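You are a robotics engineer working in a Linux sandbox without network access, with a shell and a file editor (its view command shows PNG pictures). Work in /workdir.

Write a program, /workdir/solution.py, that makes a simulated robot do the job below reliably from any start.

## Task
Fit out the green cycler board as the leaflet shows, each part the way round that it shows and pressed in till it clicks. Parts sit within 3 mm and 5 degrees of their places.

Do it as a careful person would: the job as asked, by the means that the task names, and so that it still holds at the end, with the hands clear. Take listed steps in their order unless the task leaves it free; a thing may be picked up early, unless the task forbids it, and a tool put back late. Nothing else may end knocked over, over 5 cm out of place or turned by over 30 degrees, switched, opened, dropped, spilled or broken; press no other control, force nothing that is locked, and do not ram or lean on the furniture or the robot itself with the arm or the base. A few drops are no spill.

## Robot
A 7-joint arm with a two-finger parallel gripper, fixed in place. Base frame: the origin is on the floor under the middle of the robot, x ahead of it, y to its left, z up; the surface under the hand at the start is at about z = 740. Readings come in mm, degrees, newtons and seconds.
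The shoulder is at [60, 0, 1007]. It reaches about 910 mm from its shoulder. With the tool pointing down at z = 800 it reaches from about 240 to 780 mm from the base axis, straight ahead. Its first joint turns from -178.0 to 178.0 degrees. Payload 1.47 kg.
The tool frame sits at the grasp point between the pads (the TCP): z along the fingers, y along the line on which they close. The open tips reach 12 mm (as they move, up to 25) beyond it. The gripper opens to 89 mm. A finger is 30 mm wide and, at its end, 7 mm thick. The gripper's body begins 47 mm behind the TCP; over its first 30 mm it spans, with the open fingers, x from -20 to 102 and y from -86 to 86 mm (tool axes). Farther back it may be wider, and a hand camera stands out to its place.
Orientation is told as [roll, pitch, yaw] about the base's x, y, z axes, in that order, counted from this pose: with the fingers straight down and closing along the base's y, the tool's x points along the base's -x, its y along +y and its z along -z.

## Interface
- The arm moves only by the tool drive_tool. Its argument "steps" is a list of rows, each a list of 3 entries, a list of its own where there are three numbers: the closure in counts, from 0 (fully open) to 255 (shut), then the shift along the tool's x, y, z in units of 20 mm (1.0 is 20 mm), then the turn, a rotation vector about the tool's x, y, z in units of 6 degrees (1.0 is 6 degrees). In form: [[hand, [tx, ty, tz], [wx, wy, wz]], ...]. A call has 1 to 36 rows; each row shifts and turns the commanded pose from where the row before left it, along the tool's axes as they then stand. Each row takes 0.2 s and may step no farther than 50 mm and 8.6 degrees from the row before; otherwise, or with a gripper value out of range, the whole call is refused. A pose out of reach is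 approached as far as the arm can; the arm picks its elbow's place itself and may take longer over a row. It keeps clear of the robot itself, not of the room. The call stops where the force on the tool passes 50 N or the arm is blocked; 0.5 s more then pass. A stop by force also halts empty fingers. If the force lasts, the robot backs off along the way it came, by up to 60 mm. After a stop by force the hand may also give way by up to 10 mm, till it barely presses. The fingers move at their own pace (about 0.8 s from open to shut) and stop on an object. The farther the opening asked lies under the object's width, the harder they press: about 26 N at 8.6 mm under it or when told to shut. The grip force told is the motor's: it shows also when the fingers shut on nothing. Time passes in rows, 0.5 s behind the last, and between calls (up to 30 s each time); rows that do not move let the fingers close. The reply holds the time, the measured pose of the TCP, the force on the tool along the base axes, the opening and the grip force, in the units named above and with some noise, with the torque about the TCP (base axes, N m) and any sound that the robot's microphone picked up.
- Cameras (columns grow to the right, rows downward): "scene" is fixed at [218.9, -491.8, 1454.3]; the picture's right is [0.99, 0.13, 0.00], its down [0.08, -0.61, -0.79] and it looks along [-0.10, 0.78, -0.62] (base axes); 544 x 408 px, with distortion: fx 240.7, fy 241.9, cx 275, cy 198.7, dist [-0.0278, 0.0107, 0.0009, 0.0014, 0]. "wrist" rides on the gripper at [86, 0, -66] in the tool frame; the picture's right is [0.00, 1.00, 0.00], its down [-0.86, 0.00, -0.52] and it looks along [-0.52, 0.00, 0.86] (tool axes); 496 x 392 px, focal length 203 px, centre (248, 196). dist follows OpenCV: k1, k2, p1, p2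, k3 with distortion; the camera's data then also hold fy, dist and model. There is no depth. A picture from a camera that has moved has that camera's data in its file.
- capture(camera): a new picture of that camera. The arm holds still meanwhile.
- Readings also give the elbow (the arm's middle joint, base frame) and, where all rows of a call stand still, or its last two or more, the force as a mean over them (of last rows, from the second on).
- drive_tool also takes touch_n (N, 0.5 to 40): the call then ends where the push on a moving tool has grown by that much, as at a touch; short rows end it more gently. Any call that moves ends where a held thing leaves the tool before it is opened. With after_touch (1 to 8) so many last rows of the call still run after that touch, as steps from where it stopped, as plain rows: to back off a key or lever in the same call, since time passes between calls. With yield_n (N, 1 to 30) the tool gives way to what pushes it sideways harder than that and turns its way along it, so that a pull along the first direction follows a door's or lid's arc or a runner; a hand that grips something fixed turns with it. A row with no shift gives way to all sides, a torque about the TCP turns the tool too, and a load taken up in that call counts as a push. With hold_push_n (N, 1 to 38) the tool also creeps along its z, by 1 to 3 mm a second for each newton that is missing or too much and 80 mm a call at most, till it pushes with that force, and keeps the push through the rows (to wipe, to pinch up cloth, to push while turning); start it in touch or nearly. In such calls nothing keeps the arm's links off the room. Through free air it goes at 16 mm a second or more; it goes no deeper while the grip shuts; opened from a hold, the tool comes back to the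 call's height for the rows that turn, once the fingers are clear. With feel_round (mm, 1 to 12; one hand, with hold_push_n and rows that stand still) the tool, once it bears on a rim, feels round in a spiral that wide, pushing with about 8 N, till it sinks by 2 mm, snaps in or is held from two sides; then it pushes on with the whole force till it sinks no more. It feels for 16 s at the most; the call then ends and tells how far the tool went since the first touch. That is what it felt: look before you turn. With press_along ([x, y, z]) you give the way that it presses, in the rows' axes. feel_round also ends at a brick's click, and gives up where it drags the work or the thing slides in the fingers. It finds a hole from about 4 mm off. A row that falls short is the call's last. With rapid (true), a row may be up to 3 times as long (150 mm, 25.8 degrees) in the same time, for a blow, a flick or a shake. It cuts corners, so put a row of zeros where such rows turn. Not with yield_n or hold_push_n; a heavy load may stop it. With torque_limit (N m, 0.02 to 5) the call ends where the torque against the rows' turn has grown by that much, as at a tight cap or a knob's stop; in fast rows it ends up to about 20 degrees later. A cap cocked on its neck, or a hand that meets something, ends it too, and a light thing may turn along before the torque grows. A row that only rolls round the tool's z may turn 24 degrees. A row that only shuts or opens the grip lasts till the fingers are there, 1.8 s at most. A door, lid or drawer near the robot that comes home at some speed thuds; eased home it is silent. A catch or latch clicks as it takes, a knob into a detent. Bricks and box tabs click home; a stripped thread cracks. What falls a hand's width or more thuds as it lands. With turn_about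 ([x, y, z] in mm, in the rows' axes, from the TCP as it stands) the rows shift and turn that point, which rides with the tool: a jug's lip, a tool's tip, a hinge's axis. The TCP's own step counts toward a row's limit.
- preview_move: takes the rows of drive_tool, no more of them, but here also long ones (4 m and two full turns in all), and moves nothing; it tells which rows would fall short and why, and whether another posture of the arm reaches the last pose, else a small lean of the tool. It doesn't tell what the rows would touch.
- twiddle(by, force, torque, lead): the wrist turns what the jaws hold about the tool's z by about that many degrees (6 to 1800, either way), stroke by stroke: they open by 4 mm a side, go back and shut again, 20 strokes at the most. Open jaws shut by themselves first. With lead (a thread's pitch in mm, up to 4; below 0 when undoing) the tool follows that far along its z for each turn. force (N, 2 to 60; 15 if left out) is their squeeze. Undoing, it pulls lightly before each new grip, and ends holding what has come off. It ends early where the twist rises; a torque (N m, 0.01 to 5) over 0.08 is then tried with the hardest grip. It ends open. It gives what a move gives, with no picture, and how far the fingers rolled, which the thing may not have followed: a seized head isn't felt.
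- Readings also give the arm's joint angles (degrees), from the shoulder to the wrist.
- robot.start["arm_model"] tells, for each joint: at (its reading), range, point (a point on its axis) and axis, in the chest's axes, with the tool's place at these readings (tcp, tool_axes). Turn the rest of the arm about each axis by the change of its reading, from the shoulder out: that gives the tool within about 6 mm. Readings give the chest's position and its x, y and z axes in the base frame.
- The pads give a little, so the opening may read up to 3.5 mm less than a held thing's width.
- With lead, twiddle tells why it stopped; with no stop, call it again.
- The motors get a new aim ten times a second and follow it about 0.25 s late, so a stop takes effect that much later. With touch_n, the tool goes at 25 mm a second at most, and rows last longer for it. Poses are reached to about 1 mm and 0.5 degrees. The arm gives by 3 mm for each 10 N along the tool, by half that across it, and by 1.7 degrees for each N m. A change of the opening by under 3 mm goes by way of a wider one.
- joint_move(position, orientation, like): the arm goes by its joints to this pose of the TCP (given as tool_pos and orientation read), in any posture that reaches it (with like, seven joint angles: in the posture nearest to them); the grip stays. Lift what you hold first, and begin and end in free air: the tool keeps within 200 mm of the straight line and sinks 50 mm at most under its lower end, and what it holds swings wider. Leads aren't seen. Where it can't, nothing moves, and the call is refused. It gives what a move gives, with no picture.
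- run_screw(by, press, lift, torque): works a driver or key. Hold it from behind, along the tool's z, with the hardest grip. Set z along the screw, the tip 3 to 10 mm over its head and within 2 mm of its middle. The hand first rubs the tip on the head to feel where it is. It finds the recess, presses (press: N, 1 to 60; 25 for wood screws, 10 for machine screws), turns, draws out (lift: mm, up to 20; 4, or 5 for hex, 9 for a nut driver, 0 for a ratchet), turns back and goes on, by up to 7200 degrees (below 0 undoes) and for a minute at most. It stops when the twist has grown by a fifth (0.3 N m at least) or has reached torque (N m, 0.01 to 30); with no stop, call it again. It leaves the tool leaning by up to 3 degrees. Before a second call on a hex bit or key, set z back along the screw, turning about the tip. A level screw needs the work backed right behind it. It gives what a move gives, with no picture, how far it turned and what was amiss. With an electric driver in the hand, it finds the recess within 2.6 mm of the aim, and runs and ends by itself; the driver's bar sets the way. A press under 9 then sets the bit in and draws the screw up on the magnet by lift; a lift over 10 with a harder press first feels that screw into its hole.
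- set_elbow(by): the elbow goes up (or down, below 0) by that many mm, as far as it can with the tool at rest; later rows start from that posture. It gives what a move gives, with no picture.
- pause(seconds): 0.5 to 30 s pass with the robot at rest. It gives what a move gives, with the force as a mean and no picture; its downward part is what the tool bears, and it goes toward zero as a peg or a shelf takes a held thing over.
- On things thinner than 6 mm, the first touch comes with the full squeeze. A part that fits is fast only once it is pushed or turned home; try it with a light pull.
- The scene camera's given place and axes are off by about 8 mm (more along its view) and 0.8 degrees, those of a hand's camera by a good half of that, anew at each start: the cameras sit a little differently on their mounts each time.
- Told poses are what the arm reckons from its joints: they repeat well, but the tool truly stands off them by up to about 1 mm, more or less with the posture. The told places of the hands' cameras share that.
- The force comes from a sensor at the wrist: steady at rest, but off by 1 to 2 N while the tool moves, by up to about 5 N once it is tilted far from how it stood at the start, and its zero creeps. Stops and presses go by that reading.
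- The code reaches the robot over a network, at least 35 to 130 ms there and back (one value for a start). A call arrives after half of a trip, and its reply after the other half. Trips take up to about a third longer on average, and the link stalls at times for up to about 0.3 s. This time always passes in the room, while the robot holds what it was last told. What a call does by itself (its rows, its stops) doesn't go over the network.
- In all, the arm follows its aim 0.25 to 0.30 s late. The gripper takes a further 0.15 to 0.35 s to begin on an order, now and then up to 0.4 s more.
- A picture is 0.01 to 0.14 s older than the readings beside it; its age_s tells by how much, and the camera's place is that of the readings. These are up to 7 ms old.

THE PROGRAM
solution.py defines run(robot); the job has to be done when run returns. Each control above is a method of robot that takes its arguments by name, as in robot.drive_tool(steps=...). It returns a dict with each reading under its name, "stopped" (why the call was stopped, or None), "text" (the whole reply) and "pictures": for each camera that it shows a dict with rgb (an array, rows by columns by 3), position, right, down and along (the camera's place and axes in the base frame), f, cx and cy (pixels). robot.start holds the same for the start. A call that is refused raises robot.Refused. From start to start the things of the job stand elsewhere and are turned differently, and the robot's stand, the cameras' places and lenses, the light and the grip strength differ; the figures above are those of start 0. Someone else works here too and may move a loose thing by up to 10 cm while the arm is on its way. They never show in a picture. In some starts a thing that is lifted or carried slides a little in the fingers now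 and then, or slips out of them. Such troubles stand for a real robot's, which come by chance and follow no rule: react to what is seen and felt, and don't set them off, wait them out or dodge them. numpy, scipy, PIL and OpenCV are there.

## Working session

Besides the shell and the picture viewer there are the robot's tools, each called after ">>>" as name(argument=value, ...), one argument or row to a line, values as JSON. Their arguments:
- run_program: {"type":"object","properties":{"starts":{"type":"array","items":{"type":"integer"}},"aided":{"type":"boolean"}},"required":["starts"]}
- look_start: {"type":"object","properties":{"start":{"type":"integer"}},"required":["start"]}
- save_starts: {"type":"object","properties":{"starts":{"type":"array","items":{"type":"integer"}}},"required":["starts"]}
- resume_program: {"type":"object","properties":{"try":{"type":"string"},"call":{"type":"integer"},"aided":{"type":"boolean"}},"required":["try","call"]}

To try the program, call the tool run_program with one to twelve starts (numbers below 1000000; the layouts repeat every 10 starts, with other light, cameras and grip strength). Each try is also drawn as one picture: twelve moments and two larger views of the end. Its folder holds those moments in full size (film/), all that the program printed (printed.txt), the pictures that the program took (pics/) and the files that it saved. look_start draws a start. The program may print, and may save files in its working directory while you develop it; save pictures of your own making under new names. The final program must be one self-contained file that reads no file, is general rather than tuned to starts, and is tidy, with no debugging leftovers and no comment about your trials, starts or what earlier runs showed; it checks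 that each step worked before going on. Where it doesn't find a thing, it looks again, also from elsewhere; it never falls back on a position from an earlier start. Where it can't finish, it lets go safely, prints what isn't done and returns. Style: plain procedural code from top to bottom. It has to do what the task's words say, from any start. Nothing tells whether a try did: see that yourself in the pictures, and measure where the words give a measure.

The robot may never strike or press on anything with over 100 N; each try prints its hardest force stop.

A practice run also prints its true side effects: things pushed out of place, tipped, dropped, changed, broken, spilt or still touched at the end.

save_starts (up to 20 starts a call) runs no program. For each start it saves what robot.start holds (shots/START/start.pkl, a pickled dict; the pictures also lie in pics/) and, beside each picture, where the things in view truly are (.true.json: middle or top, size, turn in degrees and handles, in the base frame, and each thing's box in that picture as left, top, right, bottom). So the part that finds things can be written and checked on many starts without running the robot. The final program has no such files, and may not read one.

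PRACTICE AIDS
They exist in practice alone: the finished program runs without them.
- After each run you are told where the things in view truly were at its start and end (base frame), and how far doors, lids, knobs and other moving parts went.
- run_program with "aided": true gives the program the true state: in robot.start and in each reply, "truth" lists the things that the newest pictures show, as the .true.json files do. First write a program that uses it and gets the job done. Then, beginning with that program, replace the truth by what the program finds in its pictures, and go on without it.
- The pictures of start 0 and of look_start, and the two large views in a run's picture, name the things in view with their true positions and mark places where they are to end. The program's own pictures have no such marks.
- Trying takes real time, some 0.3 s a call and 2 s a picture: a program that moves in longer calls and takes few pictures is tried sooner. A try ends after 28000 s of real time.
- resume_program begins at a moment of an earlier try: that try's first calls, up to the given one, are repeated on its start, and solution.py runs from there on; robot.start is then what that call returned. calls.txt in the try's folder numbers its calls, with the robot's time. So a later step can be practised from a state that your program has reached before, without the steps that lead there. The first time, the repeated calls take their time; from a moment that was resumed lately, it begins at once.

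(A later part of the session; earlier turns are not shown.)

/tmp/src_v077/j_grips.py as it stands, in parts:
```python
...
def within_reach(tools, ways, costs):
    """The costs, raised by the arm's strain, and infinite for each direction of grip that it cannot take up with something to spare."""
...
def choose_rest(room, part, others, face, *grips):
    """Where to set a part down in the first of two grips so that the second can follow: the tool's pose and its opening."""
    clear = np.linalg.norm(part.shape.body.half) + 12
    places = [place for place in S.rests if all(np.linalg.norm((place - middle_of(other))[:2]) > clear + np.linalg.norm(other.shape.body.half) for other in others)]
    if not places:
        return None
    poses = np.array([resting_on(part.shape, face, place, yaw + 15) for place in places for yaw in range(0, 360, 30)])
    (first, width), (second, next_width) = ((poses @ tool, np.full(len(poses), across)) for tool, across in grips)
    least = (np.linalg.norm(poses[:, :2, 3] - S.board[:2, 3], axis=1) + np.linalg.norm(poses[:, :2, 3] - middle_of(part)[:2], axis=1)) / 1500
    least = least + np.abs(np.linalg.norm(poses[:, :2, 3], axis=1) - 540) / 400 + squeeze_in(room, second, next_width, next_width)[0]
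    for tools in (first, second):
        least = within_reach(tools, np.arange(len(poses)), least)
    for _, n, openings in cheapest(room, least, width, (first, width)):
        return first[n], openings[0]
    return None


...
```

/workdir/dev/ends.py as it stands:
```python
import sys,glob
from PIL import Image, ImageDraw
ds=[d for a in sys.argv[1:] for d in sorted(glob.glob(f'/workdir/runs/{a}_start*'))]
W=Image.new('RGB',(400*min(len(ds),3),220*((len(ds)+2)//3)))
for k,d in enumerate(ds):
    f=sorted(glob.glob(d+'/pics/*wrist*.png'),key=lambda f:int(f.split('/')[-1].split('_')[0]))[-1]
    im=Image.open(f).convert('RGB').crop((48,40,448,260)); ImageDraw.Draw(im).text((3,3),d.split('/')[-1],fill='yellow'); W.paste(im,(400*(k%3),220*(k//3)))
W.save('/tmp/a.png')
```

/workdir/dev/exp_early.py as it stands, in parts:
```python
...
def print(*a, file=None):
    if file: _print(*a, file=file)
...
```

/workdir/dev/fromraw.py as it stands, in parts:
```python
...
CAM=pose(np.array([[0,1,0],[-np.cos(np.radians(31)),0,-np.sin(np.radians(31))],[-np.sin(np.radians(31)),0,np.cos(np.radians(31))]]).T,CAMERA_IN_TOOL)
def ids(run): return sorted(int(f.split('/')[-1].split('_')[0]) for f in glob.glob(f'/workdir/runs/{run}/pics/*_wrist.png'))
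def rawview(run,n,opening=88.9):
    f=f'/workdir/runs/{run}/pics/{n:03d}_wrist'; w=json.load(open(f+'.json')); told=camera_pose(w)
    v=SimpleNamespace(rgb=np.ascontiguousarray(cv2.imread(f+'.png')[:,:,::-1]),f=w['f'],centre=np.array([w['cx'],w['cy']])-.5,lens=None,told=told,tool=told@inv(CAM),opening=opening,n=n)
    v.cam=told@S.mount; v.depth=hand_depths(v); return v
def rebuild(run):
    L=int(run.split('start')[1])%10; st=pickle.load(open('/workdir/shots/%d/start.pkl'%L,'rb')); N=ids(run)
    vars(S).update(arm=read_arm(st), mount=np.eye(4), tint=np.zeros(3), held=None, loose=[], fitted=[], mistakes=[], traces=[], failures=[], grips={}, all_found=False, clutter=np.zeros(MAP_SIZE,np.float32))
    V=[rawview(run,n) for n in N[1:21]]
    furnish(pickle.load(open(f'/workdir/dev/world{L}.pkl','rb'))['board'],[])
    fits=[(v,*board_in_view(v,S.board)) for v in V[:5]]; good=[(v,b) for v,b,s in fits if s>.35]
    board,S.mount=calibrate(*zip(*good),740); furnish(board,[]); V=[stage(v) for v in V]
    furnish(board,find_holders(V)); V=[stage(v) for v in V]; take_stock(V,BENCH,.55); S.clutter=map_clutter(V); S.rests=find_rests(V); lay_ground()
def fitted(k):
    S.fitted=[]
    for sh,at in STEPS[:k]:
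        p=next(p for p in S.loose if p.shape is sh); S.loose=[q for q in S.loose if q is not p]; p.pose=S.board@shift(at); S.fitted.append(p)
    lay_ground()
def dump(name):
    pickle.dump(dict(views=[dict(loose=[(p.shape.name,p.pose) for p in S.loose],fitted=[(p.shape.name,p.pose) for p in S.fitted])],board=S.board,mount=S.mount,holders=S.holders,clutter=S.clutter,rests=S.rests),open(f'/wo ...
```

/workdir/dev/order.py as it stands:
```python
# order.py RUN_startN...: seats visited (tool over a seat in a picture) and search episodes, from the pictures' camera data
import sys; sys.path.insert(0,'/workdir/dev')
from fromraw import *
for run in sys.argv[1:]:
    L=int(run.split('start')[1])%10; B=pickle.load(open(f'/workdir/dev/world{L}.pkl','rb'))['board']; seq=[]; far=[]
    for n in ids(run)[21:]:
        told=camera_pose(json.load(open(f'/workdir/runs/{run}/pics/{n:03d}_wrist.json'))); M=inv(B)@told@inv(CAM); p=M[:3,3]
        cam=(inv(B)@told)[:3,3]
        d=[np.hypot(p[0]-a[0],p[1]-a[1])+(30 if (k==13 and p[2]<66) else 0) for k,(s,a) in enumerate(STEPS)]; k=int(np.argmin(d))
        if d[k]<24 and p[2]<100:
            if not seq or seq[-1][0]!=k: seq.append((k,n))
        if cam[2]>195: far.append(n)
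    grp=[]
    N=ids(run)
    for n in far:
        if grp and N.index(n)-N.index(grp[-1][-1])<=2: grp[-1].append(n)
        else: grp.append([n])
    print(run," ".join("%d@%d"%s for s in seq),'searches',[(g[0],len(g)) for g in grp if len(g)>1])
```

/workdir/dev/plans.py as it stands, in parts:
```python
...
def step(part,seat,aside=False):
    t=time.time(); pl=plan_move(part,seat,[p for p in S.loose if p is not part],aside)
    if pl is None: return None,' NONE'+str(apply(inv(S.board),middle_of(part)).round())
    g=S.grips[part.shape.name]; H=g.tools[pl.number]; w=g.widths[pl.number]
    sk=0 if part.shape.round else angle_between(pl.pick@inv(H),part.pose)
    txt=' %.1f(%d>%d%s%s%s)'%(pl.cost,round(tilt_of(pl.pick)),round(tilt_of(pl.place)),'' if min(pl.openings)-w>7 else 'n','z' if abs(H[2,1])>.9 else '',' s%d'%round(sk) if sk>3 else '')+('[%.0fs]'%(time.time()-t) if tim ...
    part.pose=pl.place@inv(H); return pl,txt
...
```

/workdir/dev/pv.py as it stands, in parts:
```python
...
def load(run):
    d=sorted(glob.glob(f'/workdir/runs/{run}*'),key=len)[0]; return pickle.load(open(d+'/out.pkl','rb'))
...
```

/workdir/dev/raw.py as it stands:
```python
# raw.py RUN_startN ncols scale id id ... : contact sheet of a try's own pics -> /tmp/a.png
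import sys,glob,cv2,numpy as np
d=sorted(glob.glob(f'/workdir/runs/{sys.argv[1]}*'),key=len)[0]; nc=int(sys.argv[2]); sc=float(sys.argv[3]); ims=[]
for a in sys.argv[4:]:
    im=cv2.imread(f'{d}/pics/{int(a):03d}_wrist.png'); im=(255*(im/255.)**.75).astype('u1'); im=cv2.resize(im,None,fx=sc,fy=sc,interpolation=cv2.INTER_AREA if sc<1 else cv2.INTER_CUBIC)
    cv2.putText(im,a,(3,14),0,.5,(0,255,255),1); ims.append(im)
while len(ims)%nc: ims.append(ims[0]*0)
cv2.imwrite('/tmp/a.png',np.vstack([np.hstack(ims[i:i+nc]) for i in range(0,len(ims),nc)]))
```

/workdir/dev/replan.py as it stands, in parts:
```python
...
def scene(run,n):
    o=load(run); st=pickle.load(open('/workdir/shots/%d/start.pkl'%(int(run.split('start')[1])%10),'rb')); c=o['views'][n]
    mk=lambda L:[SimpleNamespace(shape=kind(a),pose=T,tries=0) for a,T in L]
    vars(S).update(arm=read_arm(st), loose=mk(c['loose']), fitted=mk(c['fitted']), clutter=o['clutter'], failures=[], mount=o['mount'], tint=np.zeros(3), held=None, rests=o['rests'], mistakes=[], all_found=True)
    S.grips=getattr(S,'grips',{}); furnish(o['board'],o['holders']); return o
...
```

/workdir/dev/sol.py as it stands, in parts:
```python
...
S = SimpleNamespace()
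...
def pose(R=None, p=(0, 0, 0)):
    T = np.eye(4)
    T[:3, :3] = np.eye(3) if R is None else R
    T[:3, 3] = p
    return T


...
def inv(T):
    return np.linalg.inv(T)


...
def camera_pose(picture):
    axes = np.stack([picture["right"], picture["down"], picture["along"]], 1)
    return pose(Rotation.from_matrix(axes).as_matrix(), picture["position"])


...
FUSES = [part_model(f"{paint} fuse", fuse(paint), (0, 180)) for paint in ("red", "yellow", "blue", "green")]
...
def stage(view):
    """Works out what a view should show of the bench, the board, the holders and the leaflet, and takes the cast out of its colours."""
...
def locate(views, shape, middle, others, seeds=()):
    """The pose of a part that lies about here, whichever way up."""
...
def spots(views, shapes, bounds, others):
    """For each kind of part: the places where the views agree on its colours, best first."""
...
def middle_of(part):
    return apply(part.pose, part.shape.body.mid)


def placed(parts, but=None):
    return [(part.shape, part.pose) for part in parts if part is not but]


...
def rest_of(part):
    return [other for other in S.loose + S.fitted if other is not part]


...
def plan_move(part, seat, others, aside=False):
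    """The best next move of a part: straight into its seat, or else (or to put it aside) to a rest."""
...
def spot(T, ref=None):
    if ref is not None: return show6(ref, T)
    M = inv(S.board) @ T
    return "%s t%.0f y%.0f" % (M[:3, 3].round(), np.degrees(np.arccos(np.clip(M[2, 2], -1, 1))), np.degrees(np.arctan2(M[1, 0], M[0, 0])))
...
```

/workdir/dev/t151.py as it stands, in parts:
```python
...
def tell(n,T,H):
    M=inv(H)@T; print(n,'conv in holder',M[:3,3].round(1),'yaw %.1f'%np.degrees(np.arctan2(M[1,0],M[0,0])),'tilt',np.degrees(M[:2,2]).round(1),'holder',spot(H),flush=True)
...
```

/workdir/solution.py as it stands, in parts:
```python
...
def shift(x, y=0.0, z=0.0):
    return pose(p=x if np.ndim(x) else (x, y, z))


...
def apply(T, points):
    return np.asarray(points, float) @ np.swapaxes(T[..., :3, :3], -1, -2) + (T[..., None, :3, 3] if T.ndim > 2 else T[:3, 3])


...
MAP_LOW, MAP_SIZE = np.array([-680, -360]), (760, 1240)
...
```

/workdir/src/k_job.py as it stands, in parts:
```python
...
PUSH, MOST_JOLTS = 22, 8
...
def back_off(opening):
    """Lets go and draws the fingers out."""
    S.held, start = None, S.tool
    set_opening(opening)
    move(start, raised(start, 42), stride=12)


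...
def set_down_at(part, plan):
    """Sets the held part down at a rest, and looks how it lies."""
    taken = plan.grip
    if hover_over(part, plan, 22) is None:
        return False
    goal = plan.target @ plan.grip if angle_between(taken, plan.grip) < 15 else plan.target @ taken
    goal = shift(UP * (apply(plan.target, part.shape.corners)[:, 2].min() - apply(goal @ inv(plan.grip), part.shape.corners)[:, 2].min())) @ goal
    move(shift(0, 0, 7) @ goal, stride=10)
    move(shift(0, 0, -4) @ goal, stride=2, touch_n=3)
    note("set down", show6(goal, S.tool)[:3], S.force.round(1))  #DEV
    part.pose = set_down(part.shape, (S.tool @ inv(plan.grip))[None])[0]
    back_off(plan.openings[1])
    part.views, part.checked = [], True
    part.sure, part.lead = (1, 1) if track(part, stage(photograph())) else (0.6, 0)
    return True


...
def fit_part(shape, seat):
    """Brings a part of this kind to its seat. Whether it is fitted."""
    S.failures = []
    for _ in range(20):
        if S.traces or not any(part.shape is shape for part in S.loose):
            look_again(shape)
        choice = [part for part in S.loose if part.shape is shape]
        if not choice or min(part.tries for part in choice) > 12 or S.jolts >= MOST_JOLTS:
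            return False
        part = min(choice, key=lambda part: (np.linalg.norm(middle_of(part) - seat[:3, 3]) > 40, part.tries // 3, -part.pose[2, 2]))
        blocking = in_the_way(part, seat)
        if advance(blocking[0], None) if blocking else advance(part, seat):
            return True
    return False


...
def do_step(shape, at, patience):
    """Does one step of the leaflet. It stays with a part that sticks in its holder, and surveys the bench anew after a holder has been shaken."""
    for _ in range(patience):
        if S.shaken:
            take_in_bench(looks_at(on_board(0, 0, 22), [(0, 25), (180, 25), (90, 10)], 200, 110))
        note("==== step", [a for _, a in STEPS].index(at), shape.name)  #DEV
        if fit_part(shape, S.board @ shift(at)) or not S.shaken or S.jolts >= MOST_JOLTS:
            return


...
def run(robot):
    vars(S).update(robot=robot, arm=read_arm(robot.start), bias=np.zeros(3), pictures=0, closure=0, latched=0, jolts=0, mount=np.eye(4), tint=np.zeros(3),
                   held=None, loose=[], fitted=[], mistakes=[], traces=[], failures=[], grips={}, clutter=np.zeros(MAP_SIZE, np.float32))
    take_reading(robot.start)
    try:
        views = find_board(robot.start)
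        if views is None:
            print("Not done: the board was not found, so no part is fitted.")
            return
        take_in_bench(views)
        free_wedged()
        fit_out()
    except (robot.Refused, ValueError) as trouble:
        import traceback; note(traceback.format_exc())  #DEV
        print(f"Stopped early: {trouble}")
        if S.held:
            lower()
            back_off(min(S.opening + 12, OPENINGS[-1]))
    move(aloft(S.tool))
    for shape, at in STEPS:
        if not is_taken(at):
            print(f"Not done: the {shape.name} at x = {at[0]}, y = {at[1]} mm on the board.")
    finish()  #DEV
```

View /tmp/a.png

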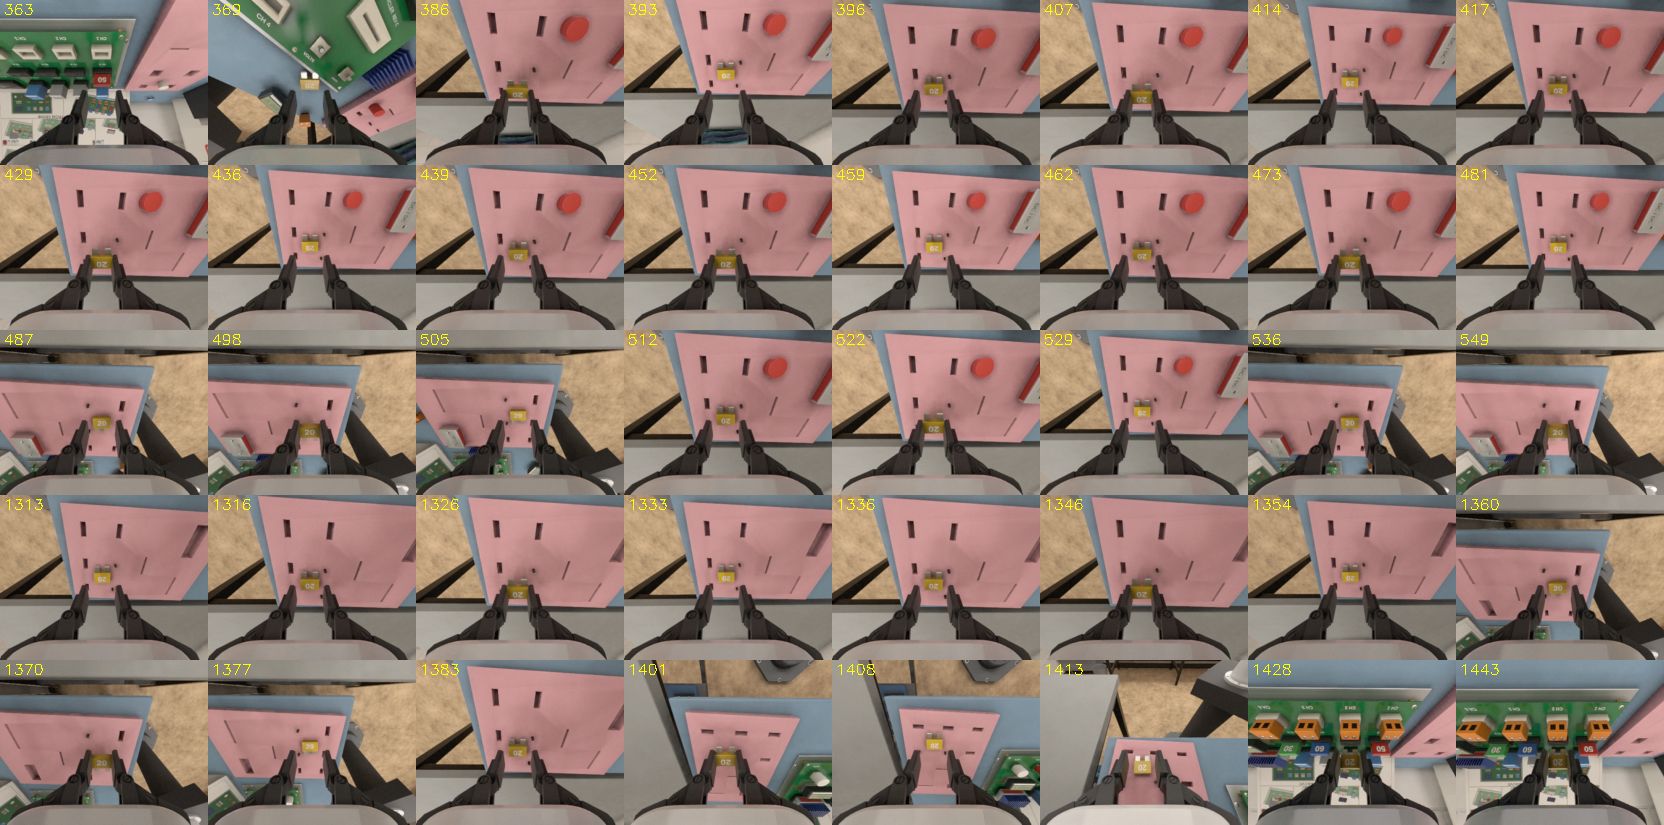

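```bash
cd /workdir && cat > dev/t160.py <<'EOF'
import sys; sys.path.insert(0,'/workdir/dev')
from fromraw import *
import os
run='081_start160'; Y=FUSES[1]
if not os.path.exists(f'/workdir/runs/{run}/out.pkl'):
    rebuild(run); fitted(5); p=next(q for q in S.loose if q.shape is Y)
    V=[stage(rawview(run,n,39)) for n in (414,417,436,439)]; V=V[:2]
    known=placed(rest_of(p)); mid=next(spots([stage(rawview(run,n,39)) for n in (393,414,505,487)],[Y],((200,390),(-190,50)),known))[0][1]
    f=locate(V,Y,mid,known); print(spot(f.pose),f.sure); p.pose=f.pose; dump(run)
scene(run,0); p=next(q for q in S.loose if q.shape is Y); G=plan_move.__globals__
for name in ('straight_in','by_way_of_rest'):
    def wrap(fn,name=name):
        def g(*a):
            r=fn(*a); print('   ',name,None if r is None else round(r.cost,2)); return r
        return g
    G[name]=wrap(G[name])
p.rests=[]
for k in range(int(sys.argv[1])):
    pl=tell(p)
    if pl is None or pl.seated: break
    p.pose=pl.place@inv(S.grips[Y.name].tools[pl.number]); print('  ->',spot(p.pose),'r %.0f'%np.linalg.norm(p.pose[:2,3]))
    if hasattr(S,'spent'): S.spent.append(middle_of(p))
EOF
OMP_NUM_THREADS=1 timeout 200 python dev/t160.py 3 | sed 's/  */ /g'
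```

```text
[ 303. -116. 20.] t90 y-89 0.992797009838942
 straight_in 18.79
 by_way_of_rest 11.49
yellow fuse [ 303. -116. 20.] t90 y-89 11.5 rest tilt 0.0 0.0 [39. 39.] [ -4. 22. -0. 121. 1. 36. 40.] [ 312. -116. 45.] t180 y90 2.5s
 -> [ 312. -126. 21.] t90 y-0 r 556
 straight_in 7.71
 by_way_of_rest None
 by_way_of_rest None
yellow fuse [ 312. -126. 21.] t90 y-0 7.7 seat tilt 60.0 30.0 [39. 39.] [ 10. 68. 6. 51. -34. 114. 151.] [-75. -30. 54.] t150 y-90 0.7s
```

```bash
cd /workdir && cp -r src /tmp/src_v080 && python - <<'EOF'
def sub(p,a,b):
    s=open(p).read(); assert s.count(a)==1,(a,s.count(a)); open(p,'w').write(s.replace(a,b))
sub('src/j_grips.py','''    """Where to set a part down in the first of two grips so that the second can follow: the tool's pose and its opening."""
''','''    """Where to set a part down in the first of two grips so that the second can follow: the tool's pose and its opening.
    It keeps away from places that have been used more than once in this step."""
''')
sub('src/j_grips.py','''    for tools in (first, second):
        least = within_reach(''','''    uses = sum(np.linalg.norm(poses[:, :2, 3] - place[:2], axis=1) < 55 for place in S.used_rests)
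    least = least + 2.5 * np.maximum(uses - 1, 0)
    for tools in (first, second):
        least = within_reach(''')
sub('src/k_job.py','''    back_off(plan.openings[1])
    part.views, part.checked = [], True
''','''    back_off(plan.openings[1])
    S.used_rests.append(middle_of(part))
    part.views, part.checked = [], True
''')
sub('src/k_job.py','''    S.failures = []
    for _ in range(20):''','''    S.failures, S.used_rests = [], []
    for _ in range(20):''')
sub('src/k_job.py','''failures=[], grips={}, clutter=np.zeros(MAP_SIZE, np.float32))''','''failures=[], used_rests=[], grips={},
                   clutter=np.zeros(MAP_SIZE, np.float32))''')
sub('src/k_job.py','''It stays with a part that sticks in its holder, and surveys the bench anew after a holder has been shaken."""''','''It stays with the step while its part is in sight, and surveys the bench anew after a holder has been shaken."""''')
sub('src/k_job.py','''        if fit_part(shape, S.board @ shift(at)) or not S.shaken or S.jolts >= MOST_JOLTS:
            return
''','''        if fit_part(shape, S.board @ shift(at)) or S.jolts >= MOST_JOLTS or not any(part.shape is shape for part in S.loose):
            return
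        for part in S.loose:
            part.tries = 0
''')
sub('dev/replan.py','all_found=True','all_found=True, used_rests=[]')
EOF
dev/build.sh; cat > /tmp/tr.py <<'EOF'
import sys; sys.path.insert(0,'/workdir/dev')
from replan import *
scene('081_start160',0); Y=FUSES[1]; p=next(q for q in S.loose if q.shape is Y)
for k in range(4):
    pl=tell(p); S.used_rests.append(apply(pl.place@inv(S.grips[Y.name].tools[pl.number]),Y.body.mid))
EOF
OMP_NUM_THREADS=1 python /tmp/tr.py | sed 's/  */ /g'; dev/final.sh; cp solution.py dev/final_v082.py; diff dev/final_v080.py solution.py
```

```text
yellow fuse [ 303. -116. 20.] t90 y-89 11.5 rest tilt 0.0 0.0 [39. 39.] [ -4. 22. -0. 121. 1. 36. 40.] [ 312. -116. 45.] t180 y90 2.6s
yellow fuse [ 303. -116. 20.] t90 y-89 11.5 rest tilt 0.0 0.0 [39. 39.] [ -4. 22. -0. 121. 1. 36. 40.] [ 312. -116. 45.] t180 y90 0.6s
yellow fuse [ 303. -116. 20.] t90 y-89 11.5 rest tilt 0.0 0.0 [39. 39.] [ -4. 22. -0. 121. 1. 36. 40.] [240. -56. 45.] t180 y-0 0.6s
yellow fuse [ 303. -116. 20.] t90 y-89 11.5 rest tilt 0.0 0.0 [39. 39.] [ -4. 22. -0. 121. 1. 36. 40.] [240. -56. 45.] t180 y-0 0.7s
2228 solution.py
1686c1686,1687
<     """Where to set a part down in the first of two grips so that the second can follow: the tool's pose and its opening."""
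---
>     """Where to set a part down in the first of two grips so that the second can follow: the tool's pose and its opening.
>     It keeps away from places that have been used more than once in this step."""
1694a1696,1697
>     uses = sum(np.linalg.norm(poses[:, :2, 3] - place[:2], axis=1) < 55 for place in S.used_rests)
>     least = least + 2.5 * np.maximum(uses - 1, 0)
1956a1960
>     S.used_rests.append(middle_of(part))
2131c2135
<     S.failures = []
---
>     S.failures, S.used_rests = [], []
2180c2184
<     """Does one step of the leaflet. It stays with a part that sticks in its holder, and surveys the bench anew after a holder has been shaken."""
---
>     """Does one step of the leaflet. It stays with the step while its part is in sight, and surveys the bench anew after a holder has been shaken."""
2184c2188
<         if fit_part(shape, S.board @ shift(at)) or not S.shaken or S.jolts >= MOST_JOLTS:
---
>         if fit_part(shape, S.board @ shift(at)) or S.jolts >= MOST_JOLTS or not any(part.shape is shape for part in S.loose):
2185a2190,2191
>         for part in S.loose:
>             part.tries = 0
2203c2209,2210
<                    held=None, loose=[], fitted=[], mistakes=[], traces=[], failures=[], grips={}, clutter=np.zeros(MAP_SIZE, np.float32))
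---
>                    held=None, loose=[], fitted=[], mistakes=[], traces=[], failures=[], used_rests=[], grips={},
>                    clutter=np.zeros(MAP_SIZE, np.float32))
```

>>> run_program(
  starts=[171,170,172,173,174],
)

```text
start 171: the program ran to its end; ended at 2556 s after 1585 calls; force stops 0; side effects: none; picture: runs/082_start171/film.png
truly, at the start (base frame, mm): blue relay middle [334.0, 633.0, 758.0], turned 33.0 degrees; red fuse middle [397.0, 209.0, 744.0], turned -90.0 degrees; terminal block middle [775.0, 19.0, 753.0], turned -172.0 degrees; grey relay middle [145.0, 472.0, 758.0], turned -175.0 degrees; yellow fuse middle [377.0, 254.0, 748.0], turned -26.0 degrees; terminal block middle [369.0, 157.0, 753.0], turned -145.0 degrees; grey relay middle [325.0, 197.0, 758.0], turned 172.0 degrees; blue fuse middle [377.0, 395.0, 748.0], turned -168.0 degrees; terminal block middle [431.0, 139.0, 753.0], turned -72.0 degrees; blue relay middle [279.0, 271.0, 758.0], turned 164.0 degrees; green fuse middle [384.0, 544.0, 744.0], turned -112.0 degrees; terminal block middle [493.0, 94.0, 753.0], turned -147.0 degrees; converter module middle [781.0, 95.0, 760.0], turned -131.0 degrees; display module middle [508.0, 16.0, 750.0], turned -59.0 degrees; red knob middle [698.0, -6.0, 765.0], turned -10.0 degrees; white knob middle [665.0, -25.0, 765.0], turned -27.0 degrees
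truly, at the end (base frame, mm): blue relay middle [542.0, 285.0, 776.0], turned -45.0 degrees; red fuse middle [399.0, 353.0, 774.0], turned 135.0 degrees; terminal block middle [401.0, 285.0, 771.0], turned -45.0 degrees; grey relay middle [507.0, 320.0, 776.0], turned -45.0 degrees; yellow fuse middle [434.0, 318.0, 774.0], turned 135.0 degrees; terminal block middle [472.0, 214.0, 771.0], turned -45.0 degrees; grey relay middle [472.0, 356.0, 776.0], turned -45.0 degrees; blue fuse middle [470.0, 283.0, 774.0], turned 135.0 degrees; terminal block middle [436.0, 250.0, 771.0], turned -45.0 degrees; blue relay middle [436.0, 391.0, 776.0], turned -45.0 degrees; green fuse middle [505.0, 247.0, 774.0], turned -45.0 degrees; terminal block middle [366.0, 320.0, 771.0], turned -45.0 degrees; converter module middle [600.0, 230.0, 768.0], turned -45.0 degrees; display module middle [563.0, 192.0, 768.0], turned -45.0 degrees; red knob middle [512.0, 177.0, 772.0], turned -86.0 degrees; white knob middle [547.0, 141.0, 772.0], turned -165.0 degrees

start 170: the program ran to its end; ended at 1433 s after 988 calls; force stops 0; side effects: none; picture: runs/082_start170/film.png
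truly, at the start (base frame, mm): blue relay middle [356.0, 183.0, 758.0], turned -150.0 degrees; red fuse middle [298.0, 560.0, 744.0], turned 23.0 degrees; terminal block middle [413.0, 34.0, 753.0], turned -2.0 degrees; grey relay middle [234.0, 299.0, 758.0], turned 116.0 degrees; yellow fuse middle [429.0, 125.0, 747.0], turned -2.0 degrees; terminal block middle [702.0, 127.0, 751.0], turned -126.0 degrees; grey relay middle [269.0, 182.0, 758.0], turned 54.0 degrees; blue fuse middle [343.0, 646.0, 744.0], turned 179.0 degrees; terminal block middle [772.0, 214.0, 753.0], turned 15.0 degrees; blue relay middle [363.0, 563.0, 758.0], turned 97.0 degrees; green fuse middle [78.0, 477.0, 744.0], turned -49.0 degrees; terminal block middle [259.0, 251.0, 753.0], turned 84.0 degrees; converter module middle [623.0, 112.0, 760.0], turned -48.0 degrees; display module middle [371.0, 89.0, 750.0], turned 111.0 degrees; red knob middle [387.0, 237.0, 764.0], turned 146.0 degrees; white knob middle [399.0, 321.0, 764.0], turned -23.0 degrees
truly, at the end (base frame, mm): blue relay middle [365.0, 391.0, 776.0], turned -45.0 degrees; red fuse middle [328.0, 354.0, 774.0], turned -45.0 degrees; terminal block middle [330.0, 285.0, 771.0], turned -45.0 degrees; grey relay middle [401.0, 356.0, 776.0], turned -45.0 degrees; yellow fuse middle [364.0, 318.0, 774.0], turned 135.0 degrees; terminal block middle [401.0, 214.0, 771.0], turned -45.0 degrees; grey relay middle [436.0, 320.0, 776.0], turned -45.0 degrees; blue fuse middle [399.0, 283.0, 774.0], turned 135.0 degrees; terminal block middle [366.0, 250.0, 771.0], turned -45.0 degrees; blue relay middle [472.0, 285.0, 776.0], turned -46.0 degrees; green fuse middle [434.0, 247.0, 774.0], turned 135.0 degrees; terminal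 block middle [295.0, 320.0, 771.0], turned -45.0 degrees; converter module middle [530.0, 230.0, 768.0], turned -45.0 degrees; display module middle [492.0, 192.0, 768.0], turned -45.0 degrees; red knob middle [441.0, 177.0, 772.0], turned 103.0 degrees; white knob middle [477.0, 141.0, 772.0], turned 121.0 degrees

start 172: the program ran to its end; ended at 1145 s after 766 calls; force stops 0; side effects: none; picture: runs/082_start172/film.png
truly, at the start (base frame, mm): blue relay middle [430.0, 118.0, 758.0], turned -175.0 degrees; red fuse middle [216.0, 311.0, 744.0], turned -93.0 degrees; terminal block middle [514.0, 40.0, 753.0], turned 15.0 degrees; grey relay middle [299.0, 251.0, 758.0], turned -131.0 degrees; yellow fuse middle [169.0, 339.0, 744.0], turned -37.0 degrees; terminal block middle [484.0, 70.0, 753.0], turned -7.0 degrees; grey relay middle [337.0, 362.0, 758.0], turned 130.0 degrees; blue fuse middle [387.0, 584.0, 744.0], turned 129.0 degrees; terminal block middle [718.0, -35.0, 753.0], turned -82.0 degrees; blue relay middle [153.0, 479.0, 758.0], turned 89.0 degrees; green fuse middle [122.0, 413.0, 744.0], turned 142.0 degrees; terminal block middle [382.0, 225.0, 753.0], turned 136.0 degrees; converter module middle [699.0, 144.0, 760.0], turned -45.0 degrees; display module middle [606.0, 147.0, 752.0], turned 52.0 degrees; red knob middle [533.0, 175.0, 764.0], turned -107.0 degrees; white knob middle [499.0, 276.0, 764.0], turned -49.0 degrees
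truly, at the end (base frame, mm): blue relay middle [542.0, 285.0, 776.0], turned -45.0 degrees; red fuse middle [399.0, 353.0, 774.0], turned 135.0 degrees; terminal block middle [366.0, 320.0, 771.0], turned -45.0 degrees; grey relay middle [472.0, 356.0, 776.0], turned -45.0 degrees; yellow fuse middle [434.0, 318.0, 774.0], turned 135.0 degrees; terminal block middle [436.0, 250.0, 771.0], turned -45.0 degrees; grey relay middle [507.0, 320.0, 776.0], turned -45.0 degrees; blue fuse middle [470.0, 283.0, 774.0], turned 135.0 degrees; terminal block middle [472.0, 214.0, 771.0], turned -45.0 degrees; blue relay middle [436.0, 391.0, 776.0], turned -45.0 degrees; green fuse middle [505.0, 247.0, 774.0], turned 135.0 degrees; terminal block middle [401.0, 285.0, 771.0], turned -45.0 degrees; converter module middle [600.0, 230.0, 768.0], turned -45.0 degrees; display module middle [563.0, 192.0, 768.0], turned -45.0 degrees; red knob middle [512.0, 177.0, 772.0], turned 166.0 degrees; white knob middle [547.0, 141.0, 772.0], turned -8.0 degrees

start 173: the program ran to its end; ended at 1864 s after 1264 calls; force stops 0; side effects: none; picture: runs/082_start173/film.png
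truly, at the start (base frame, mm): blue relay middle [375.0, 102.0, 758.0], turned 56.0 degrees; red fuse middle [491.0, 11.0, 744.0], turned 126.0 degrees; terminal block middle [812.0, -152.0, 753.0], turned -60.0 degrees; grey relay middle [455.0, 446.0, 758.0], turned -4.0 degrees; yellow fuse middle [324.0, 128.0, 744.0], turned 139.0 degrees; terminal block middle [531.0, -34.0, 753.0], turned -20.0 degrees; grey relay middle [221.0, 229.0, 758.0], turned 134.0 degrees; blue fuse middle [386.0, 206.0, 747.0], turned -24.0 degrees; terminal block middle [598.0, -133.0, 753.0], turned 30.0 degrees; blue relay middle [263.0, 190.0, 758.0], turned -151.0 degrees; green fuse middle [431.0, 56.0, 744.0], turned 109.0 degrees; terminal block middle [728.0, 40.0, 748.0], turned -127.0 degrees; converter module middle [769.0, 3.0, 760.0], turned -45.0 degrees; display module middle [916.0, 63.0, 750.0], turned 143.0 degrees; red knob middle [568.0, -73.0, 748.0], turned -167.0 degrees; white knob middle [631.0, -172.0, 748.0], turned 58.0 degrees
truly, at the end (base frame, mm): blue relay middle [613.0, 144.0, 776.0], turned -45.0 degrees; red fuse middle [470.0, 212.0, 774.0], turned 135.0 degrees; terminal block middle [472.0, 144.0, 771.0], turned -46.0 degrees; grey relay middle [578.0, 179.0, 776.0], turned -45.0 degrees; yellow fuse middle [505.0, 177.0, 774.0], turned 135.0 degrees; terminal block middle [436.0, 179.0, 771.0], turned -45.0 degrees; grey relay middle [542.0, 214.0, 776.0], turned -45.0 degrees; blue fuse middle [540.0, 142.0, 774.0], turned 135.0 degrees; terminal block middle [507.0, 108.0, 771.0], turned -45.0 degrees; blue relay middle [507.0, 250.0, 776.0], turned -45.0 degrees; green fuse middle [576.0, 106.0, 774.0], turned 135.0 degrees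; terminal block middle [542.0, 73.0, 771.0], turned -45.0 degrees; converter module middle [671.0, 88.0, 768.0], turned -45.0 degrees; display module middle [924.0, 104.0, 753.0], turned -166.0 degrees; red knob middle [583.0, 35.0, 772.0], turned 39.0 degrees; white knob middle [618.0, 0.0, 772.0], turned -30.0 degrees
Not done: the display at x = 105, y = -6 mm on the board.

start 174: the program ran to its end; ended at 1790 s after 991 calls; force stops 0; side effects: none; picture: runs/082_start174/film.png
truly, at the start (base frame, mm): blue relay middle [84.0, 486.0, 758.0], turned -132.0 degrees; red fuse middle [421.0, 104.0, 744.0], turned 123.0 degrees; terminal block middle [463.0, 68.0, 753.0], turned -94.0 degrees; grey relay middle [226.0, 564.0, 758.0], turned 173.0 degrees; yellow fuse middle [267.0, 286.0, 744.0], turned -83.0 degrees; terminal block middle [586.0, 112.0, 753.0], turned -159.0 degrees; grey relay middle [314.0, 210.0, 758.0], turned 41.0 degrees; blue fuse middle [256.0, 215.0, 744.0], turned -149.0 degrees; terminal block middle [620.0, 145.0, 751.0], turned 153.0 degrees; blue relay middle [378.0, 612.0, 758.0], turned -142.0 degrees; green fuse middle [303.0, 336.0, 746.0], turned -135.0 degrees; terminal block middle [364.0, 157.0, 753.0], turned -20.0 degrees; converter module middle [810.0, 195.0, 750.0], turned 42.0 degrees; display module middle [634.0, -117.0, 749.0], turned 50.0 degrees; red knob middle [597.0, 65.0, 765.0], turned -120.0 degrees; white knob middle [469.0, 238.0, 764.0], turned -113.0 degrees
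truly, at the end (base frame, mm): blue relay middle [401.0, 355.0, 776.0], turned -46.0 degrees; red fuse middle [363.0, 318.0, 774.0], turned 135.0 degrees; terminal block middle [366.0, 250.0, 771.0], turned -45.0 degrees; grey relay middle [472.0, 285.0, 776.0], turned -46.0 degrees; yellow fuse middle [399.0, 283.0, 774.0], turned 135.0 degrees; terminal block middle [401.0, 214.0, 771.0], turned -45.0 degrees; grey relay middle [436.0, 320.0, 776.0], turned -45.0 degrees; blue fuse middle [434.0, 247.0, 774.0], turned 135.0 degrees; terminal block middle [436.0, 179.0, 771.0], turned -45.0 degrees; blue relay middle [507.0, 250.0, 776.0], turned -45.0 degrees; green fuse middle [469.0, 212.0, 774.0], turned 135.0 degrees; terminal block middle [330.0, 285.0, 771.0], turned -45.0 degrees; converter module middle [565.0, 194.0, 768.0], turned -45.0 degrees; display module middle [527.0, 157.0, 769.0], turned -45.0 degrees; red knob middle [477.0, 141.0, 772.0], turned -79.0 degrees; white knob middle [512.0, 106.0, 772.0], turned 110.0 degrees
```

```bash
cd /workdir; OMP_NUM_THREADS=1 python dev/order.py 082_start17{0,1,2,3,4}; python dev/ends.py 082; cp /tmp/a.png /tmp/b.png; N=$(ls runs/082_start173/pics | grep wrist.png | sed 's/_.*//' | sort -n); python - <<'EOF'
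import sys; sys.path.insert(0,'/workdir/dev')
from fromraw import *
import subprocess
run='082_start173'; L=[]
for n in ids(run):
    M=camera_pose(json.load(open(f'/workdir/runs/{run}/pics/{n:03d}_wrist.json')))@inv(CAM)
    if n>600: L.append((n,np.linalg.norm(M[:2,3]-(916,63))<170))
k=next(i for i,(n,c) in enumerate(L) if c and n>690); sel=[n for n,c in L[k:k+18]]; print(sel)
subprocess.run(['python','dev/raw.py',run,'6','0.52',*map(str,sel)])
EOF
```

```text
082_start170 0@166 1@201 10@220 2@268 3@299 4@359 9@551 6@611 11@643 8@682 9@711 10@744 11@841 12@881 15@993 16@1024 searches [(136, 3), (396, 3), (953, 3), (1039, 3)]
082_start171 0@602 1@638 2@671 3@704 8@762 9@831 6@911 7@973 8@1002 9@1035 10@1094 11@1126 12@1393 14@1569 15@1599 16@1632 searches [(514, 18), (1070, 3), (1409, 18), (1647, 3)]
082_start172 0@123 1@186 2@218 15@236 3@281 4@318 5@377 9@389 6@437 10@449 11@497 8@531 9@562 10@591 11@620 12@671 14@730 15@766 16@796 searches [(813, 3)]
082_start173 0@120 1@160 2@197 3@233 4@272 5@304 6@425 11@457 8@489 9@519 10@551 11@609 12@640 15@926 16@958 searches [(727, 40), (974, 20), (1073, 20), (1174, 40)]
082_start174 0@118 1@184 2@344 3@387 4@445 5@507 6@566 7@625 8@656 9@686 10@721 11@800 12@873 14@943 15@1002 16@1033 searches [(355, 2), (1048, 3)]
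[697, 712, 717, 722, 727, 732, 737, 742, 757, 761, 765, 768, 772, 775, 778, 783, 787, 791]
```

View /tmp/a.png

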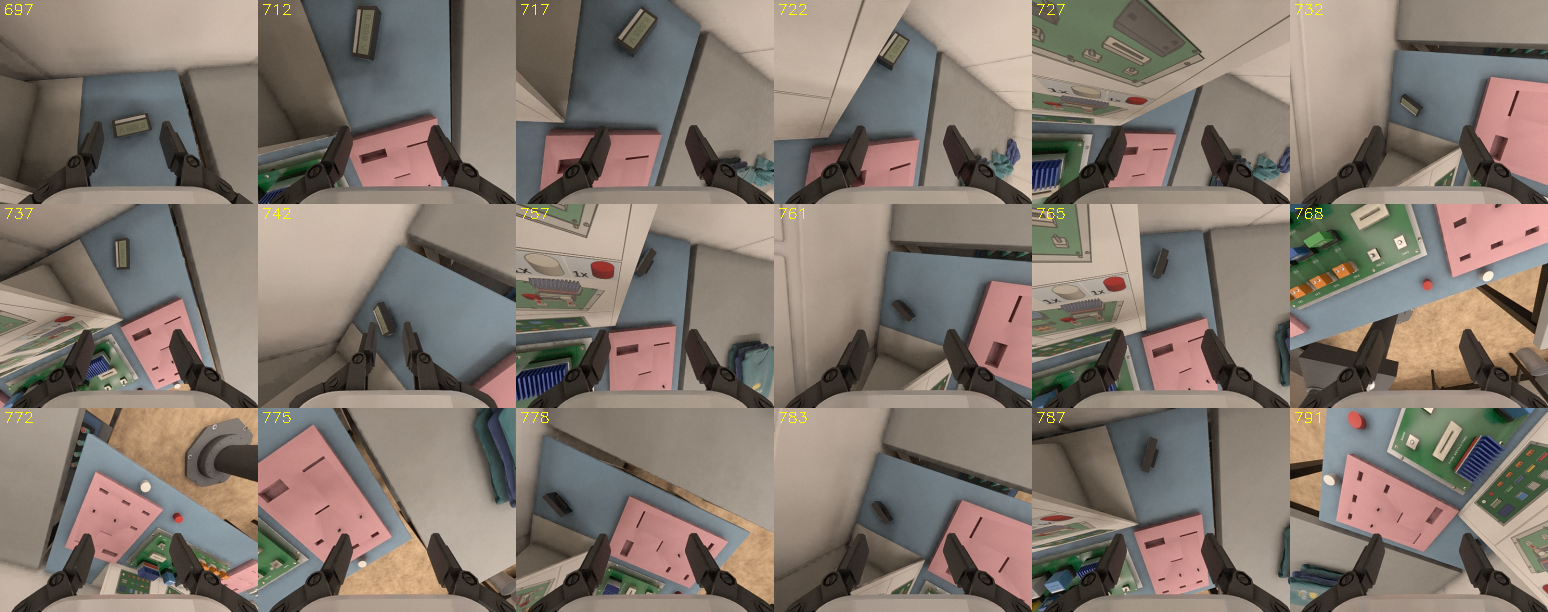

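View /tmp/b.png

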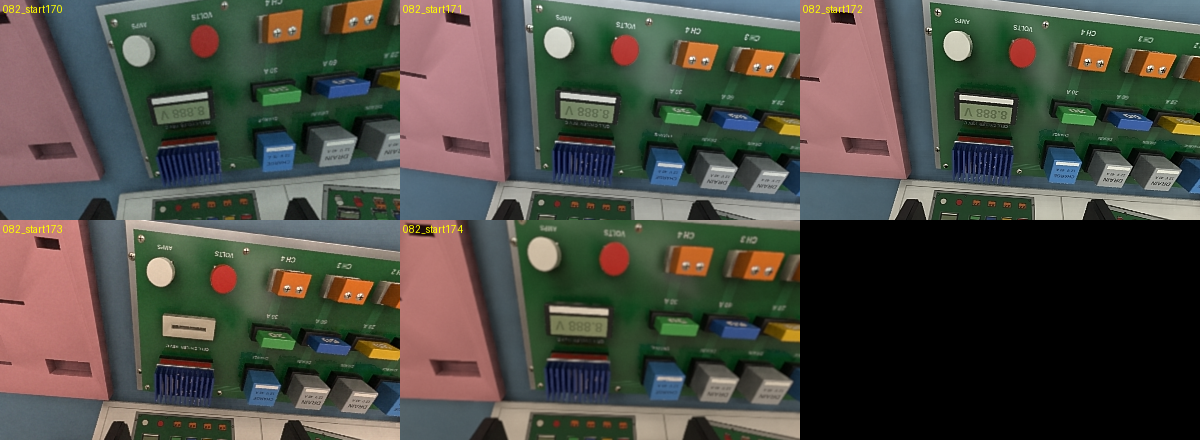

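```bash
cd /workdir; cmp solution.py dev/final_v082.py && echo same
```

```text
same
```

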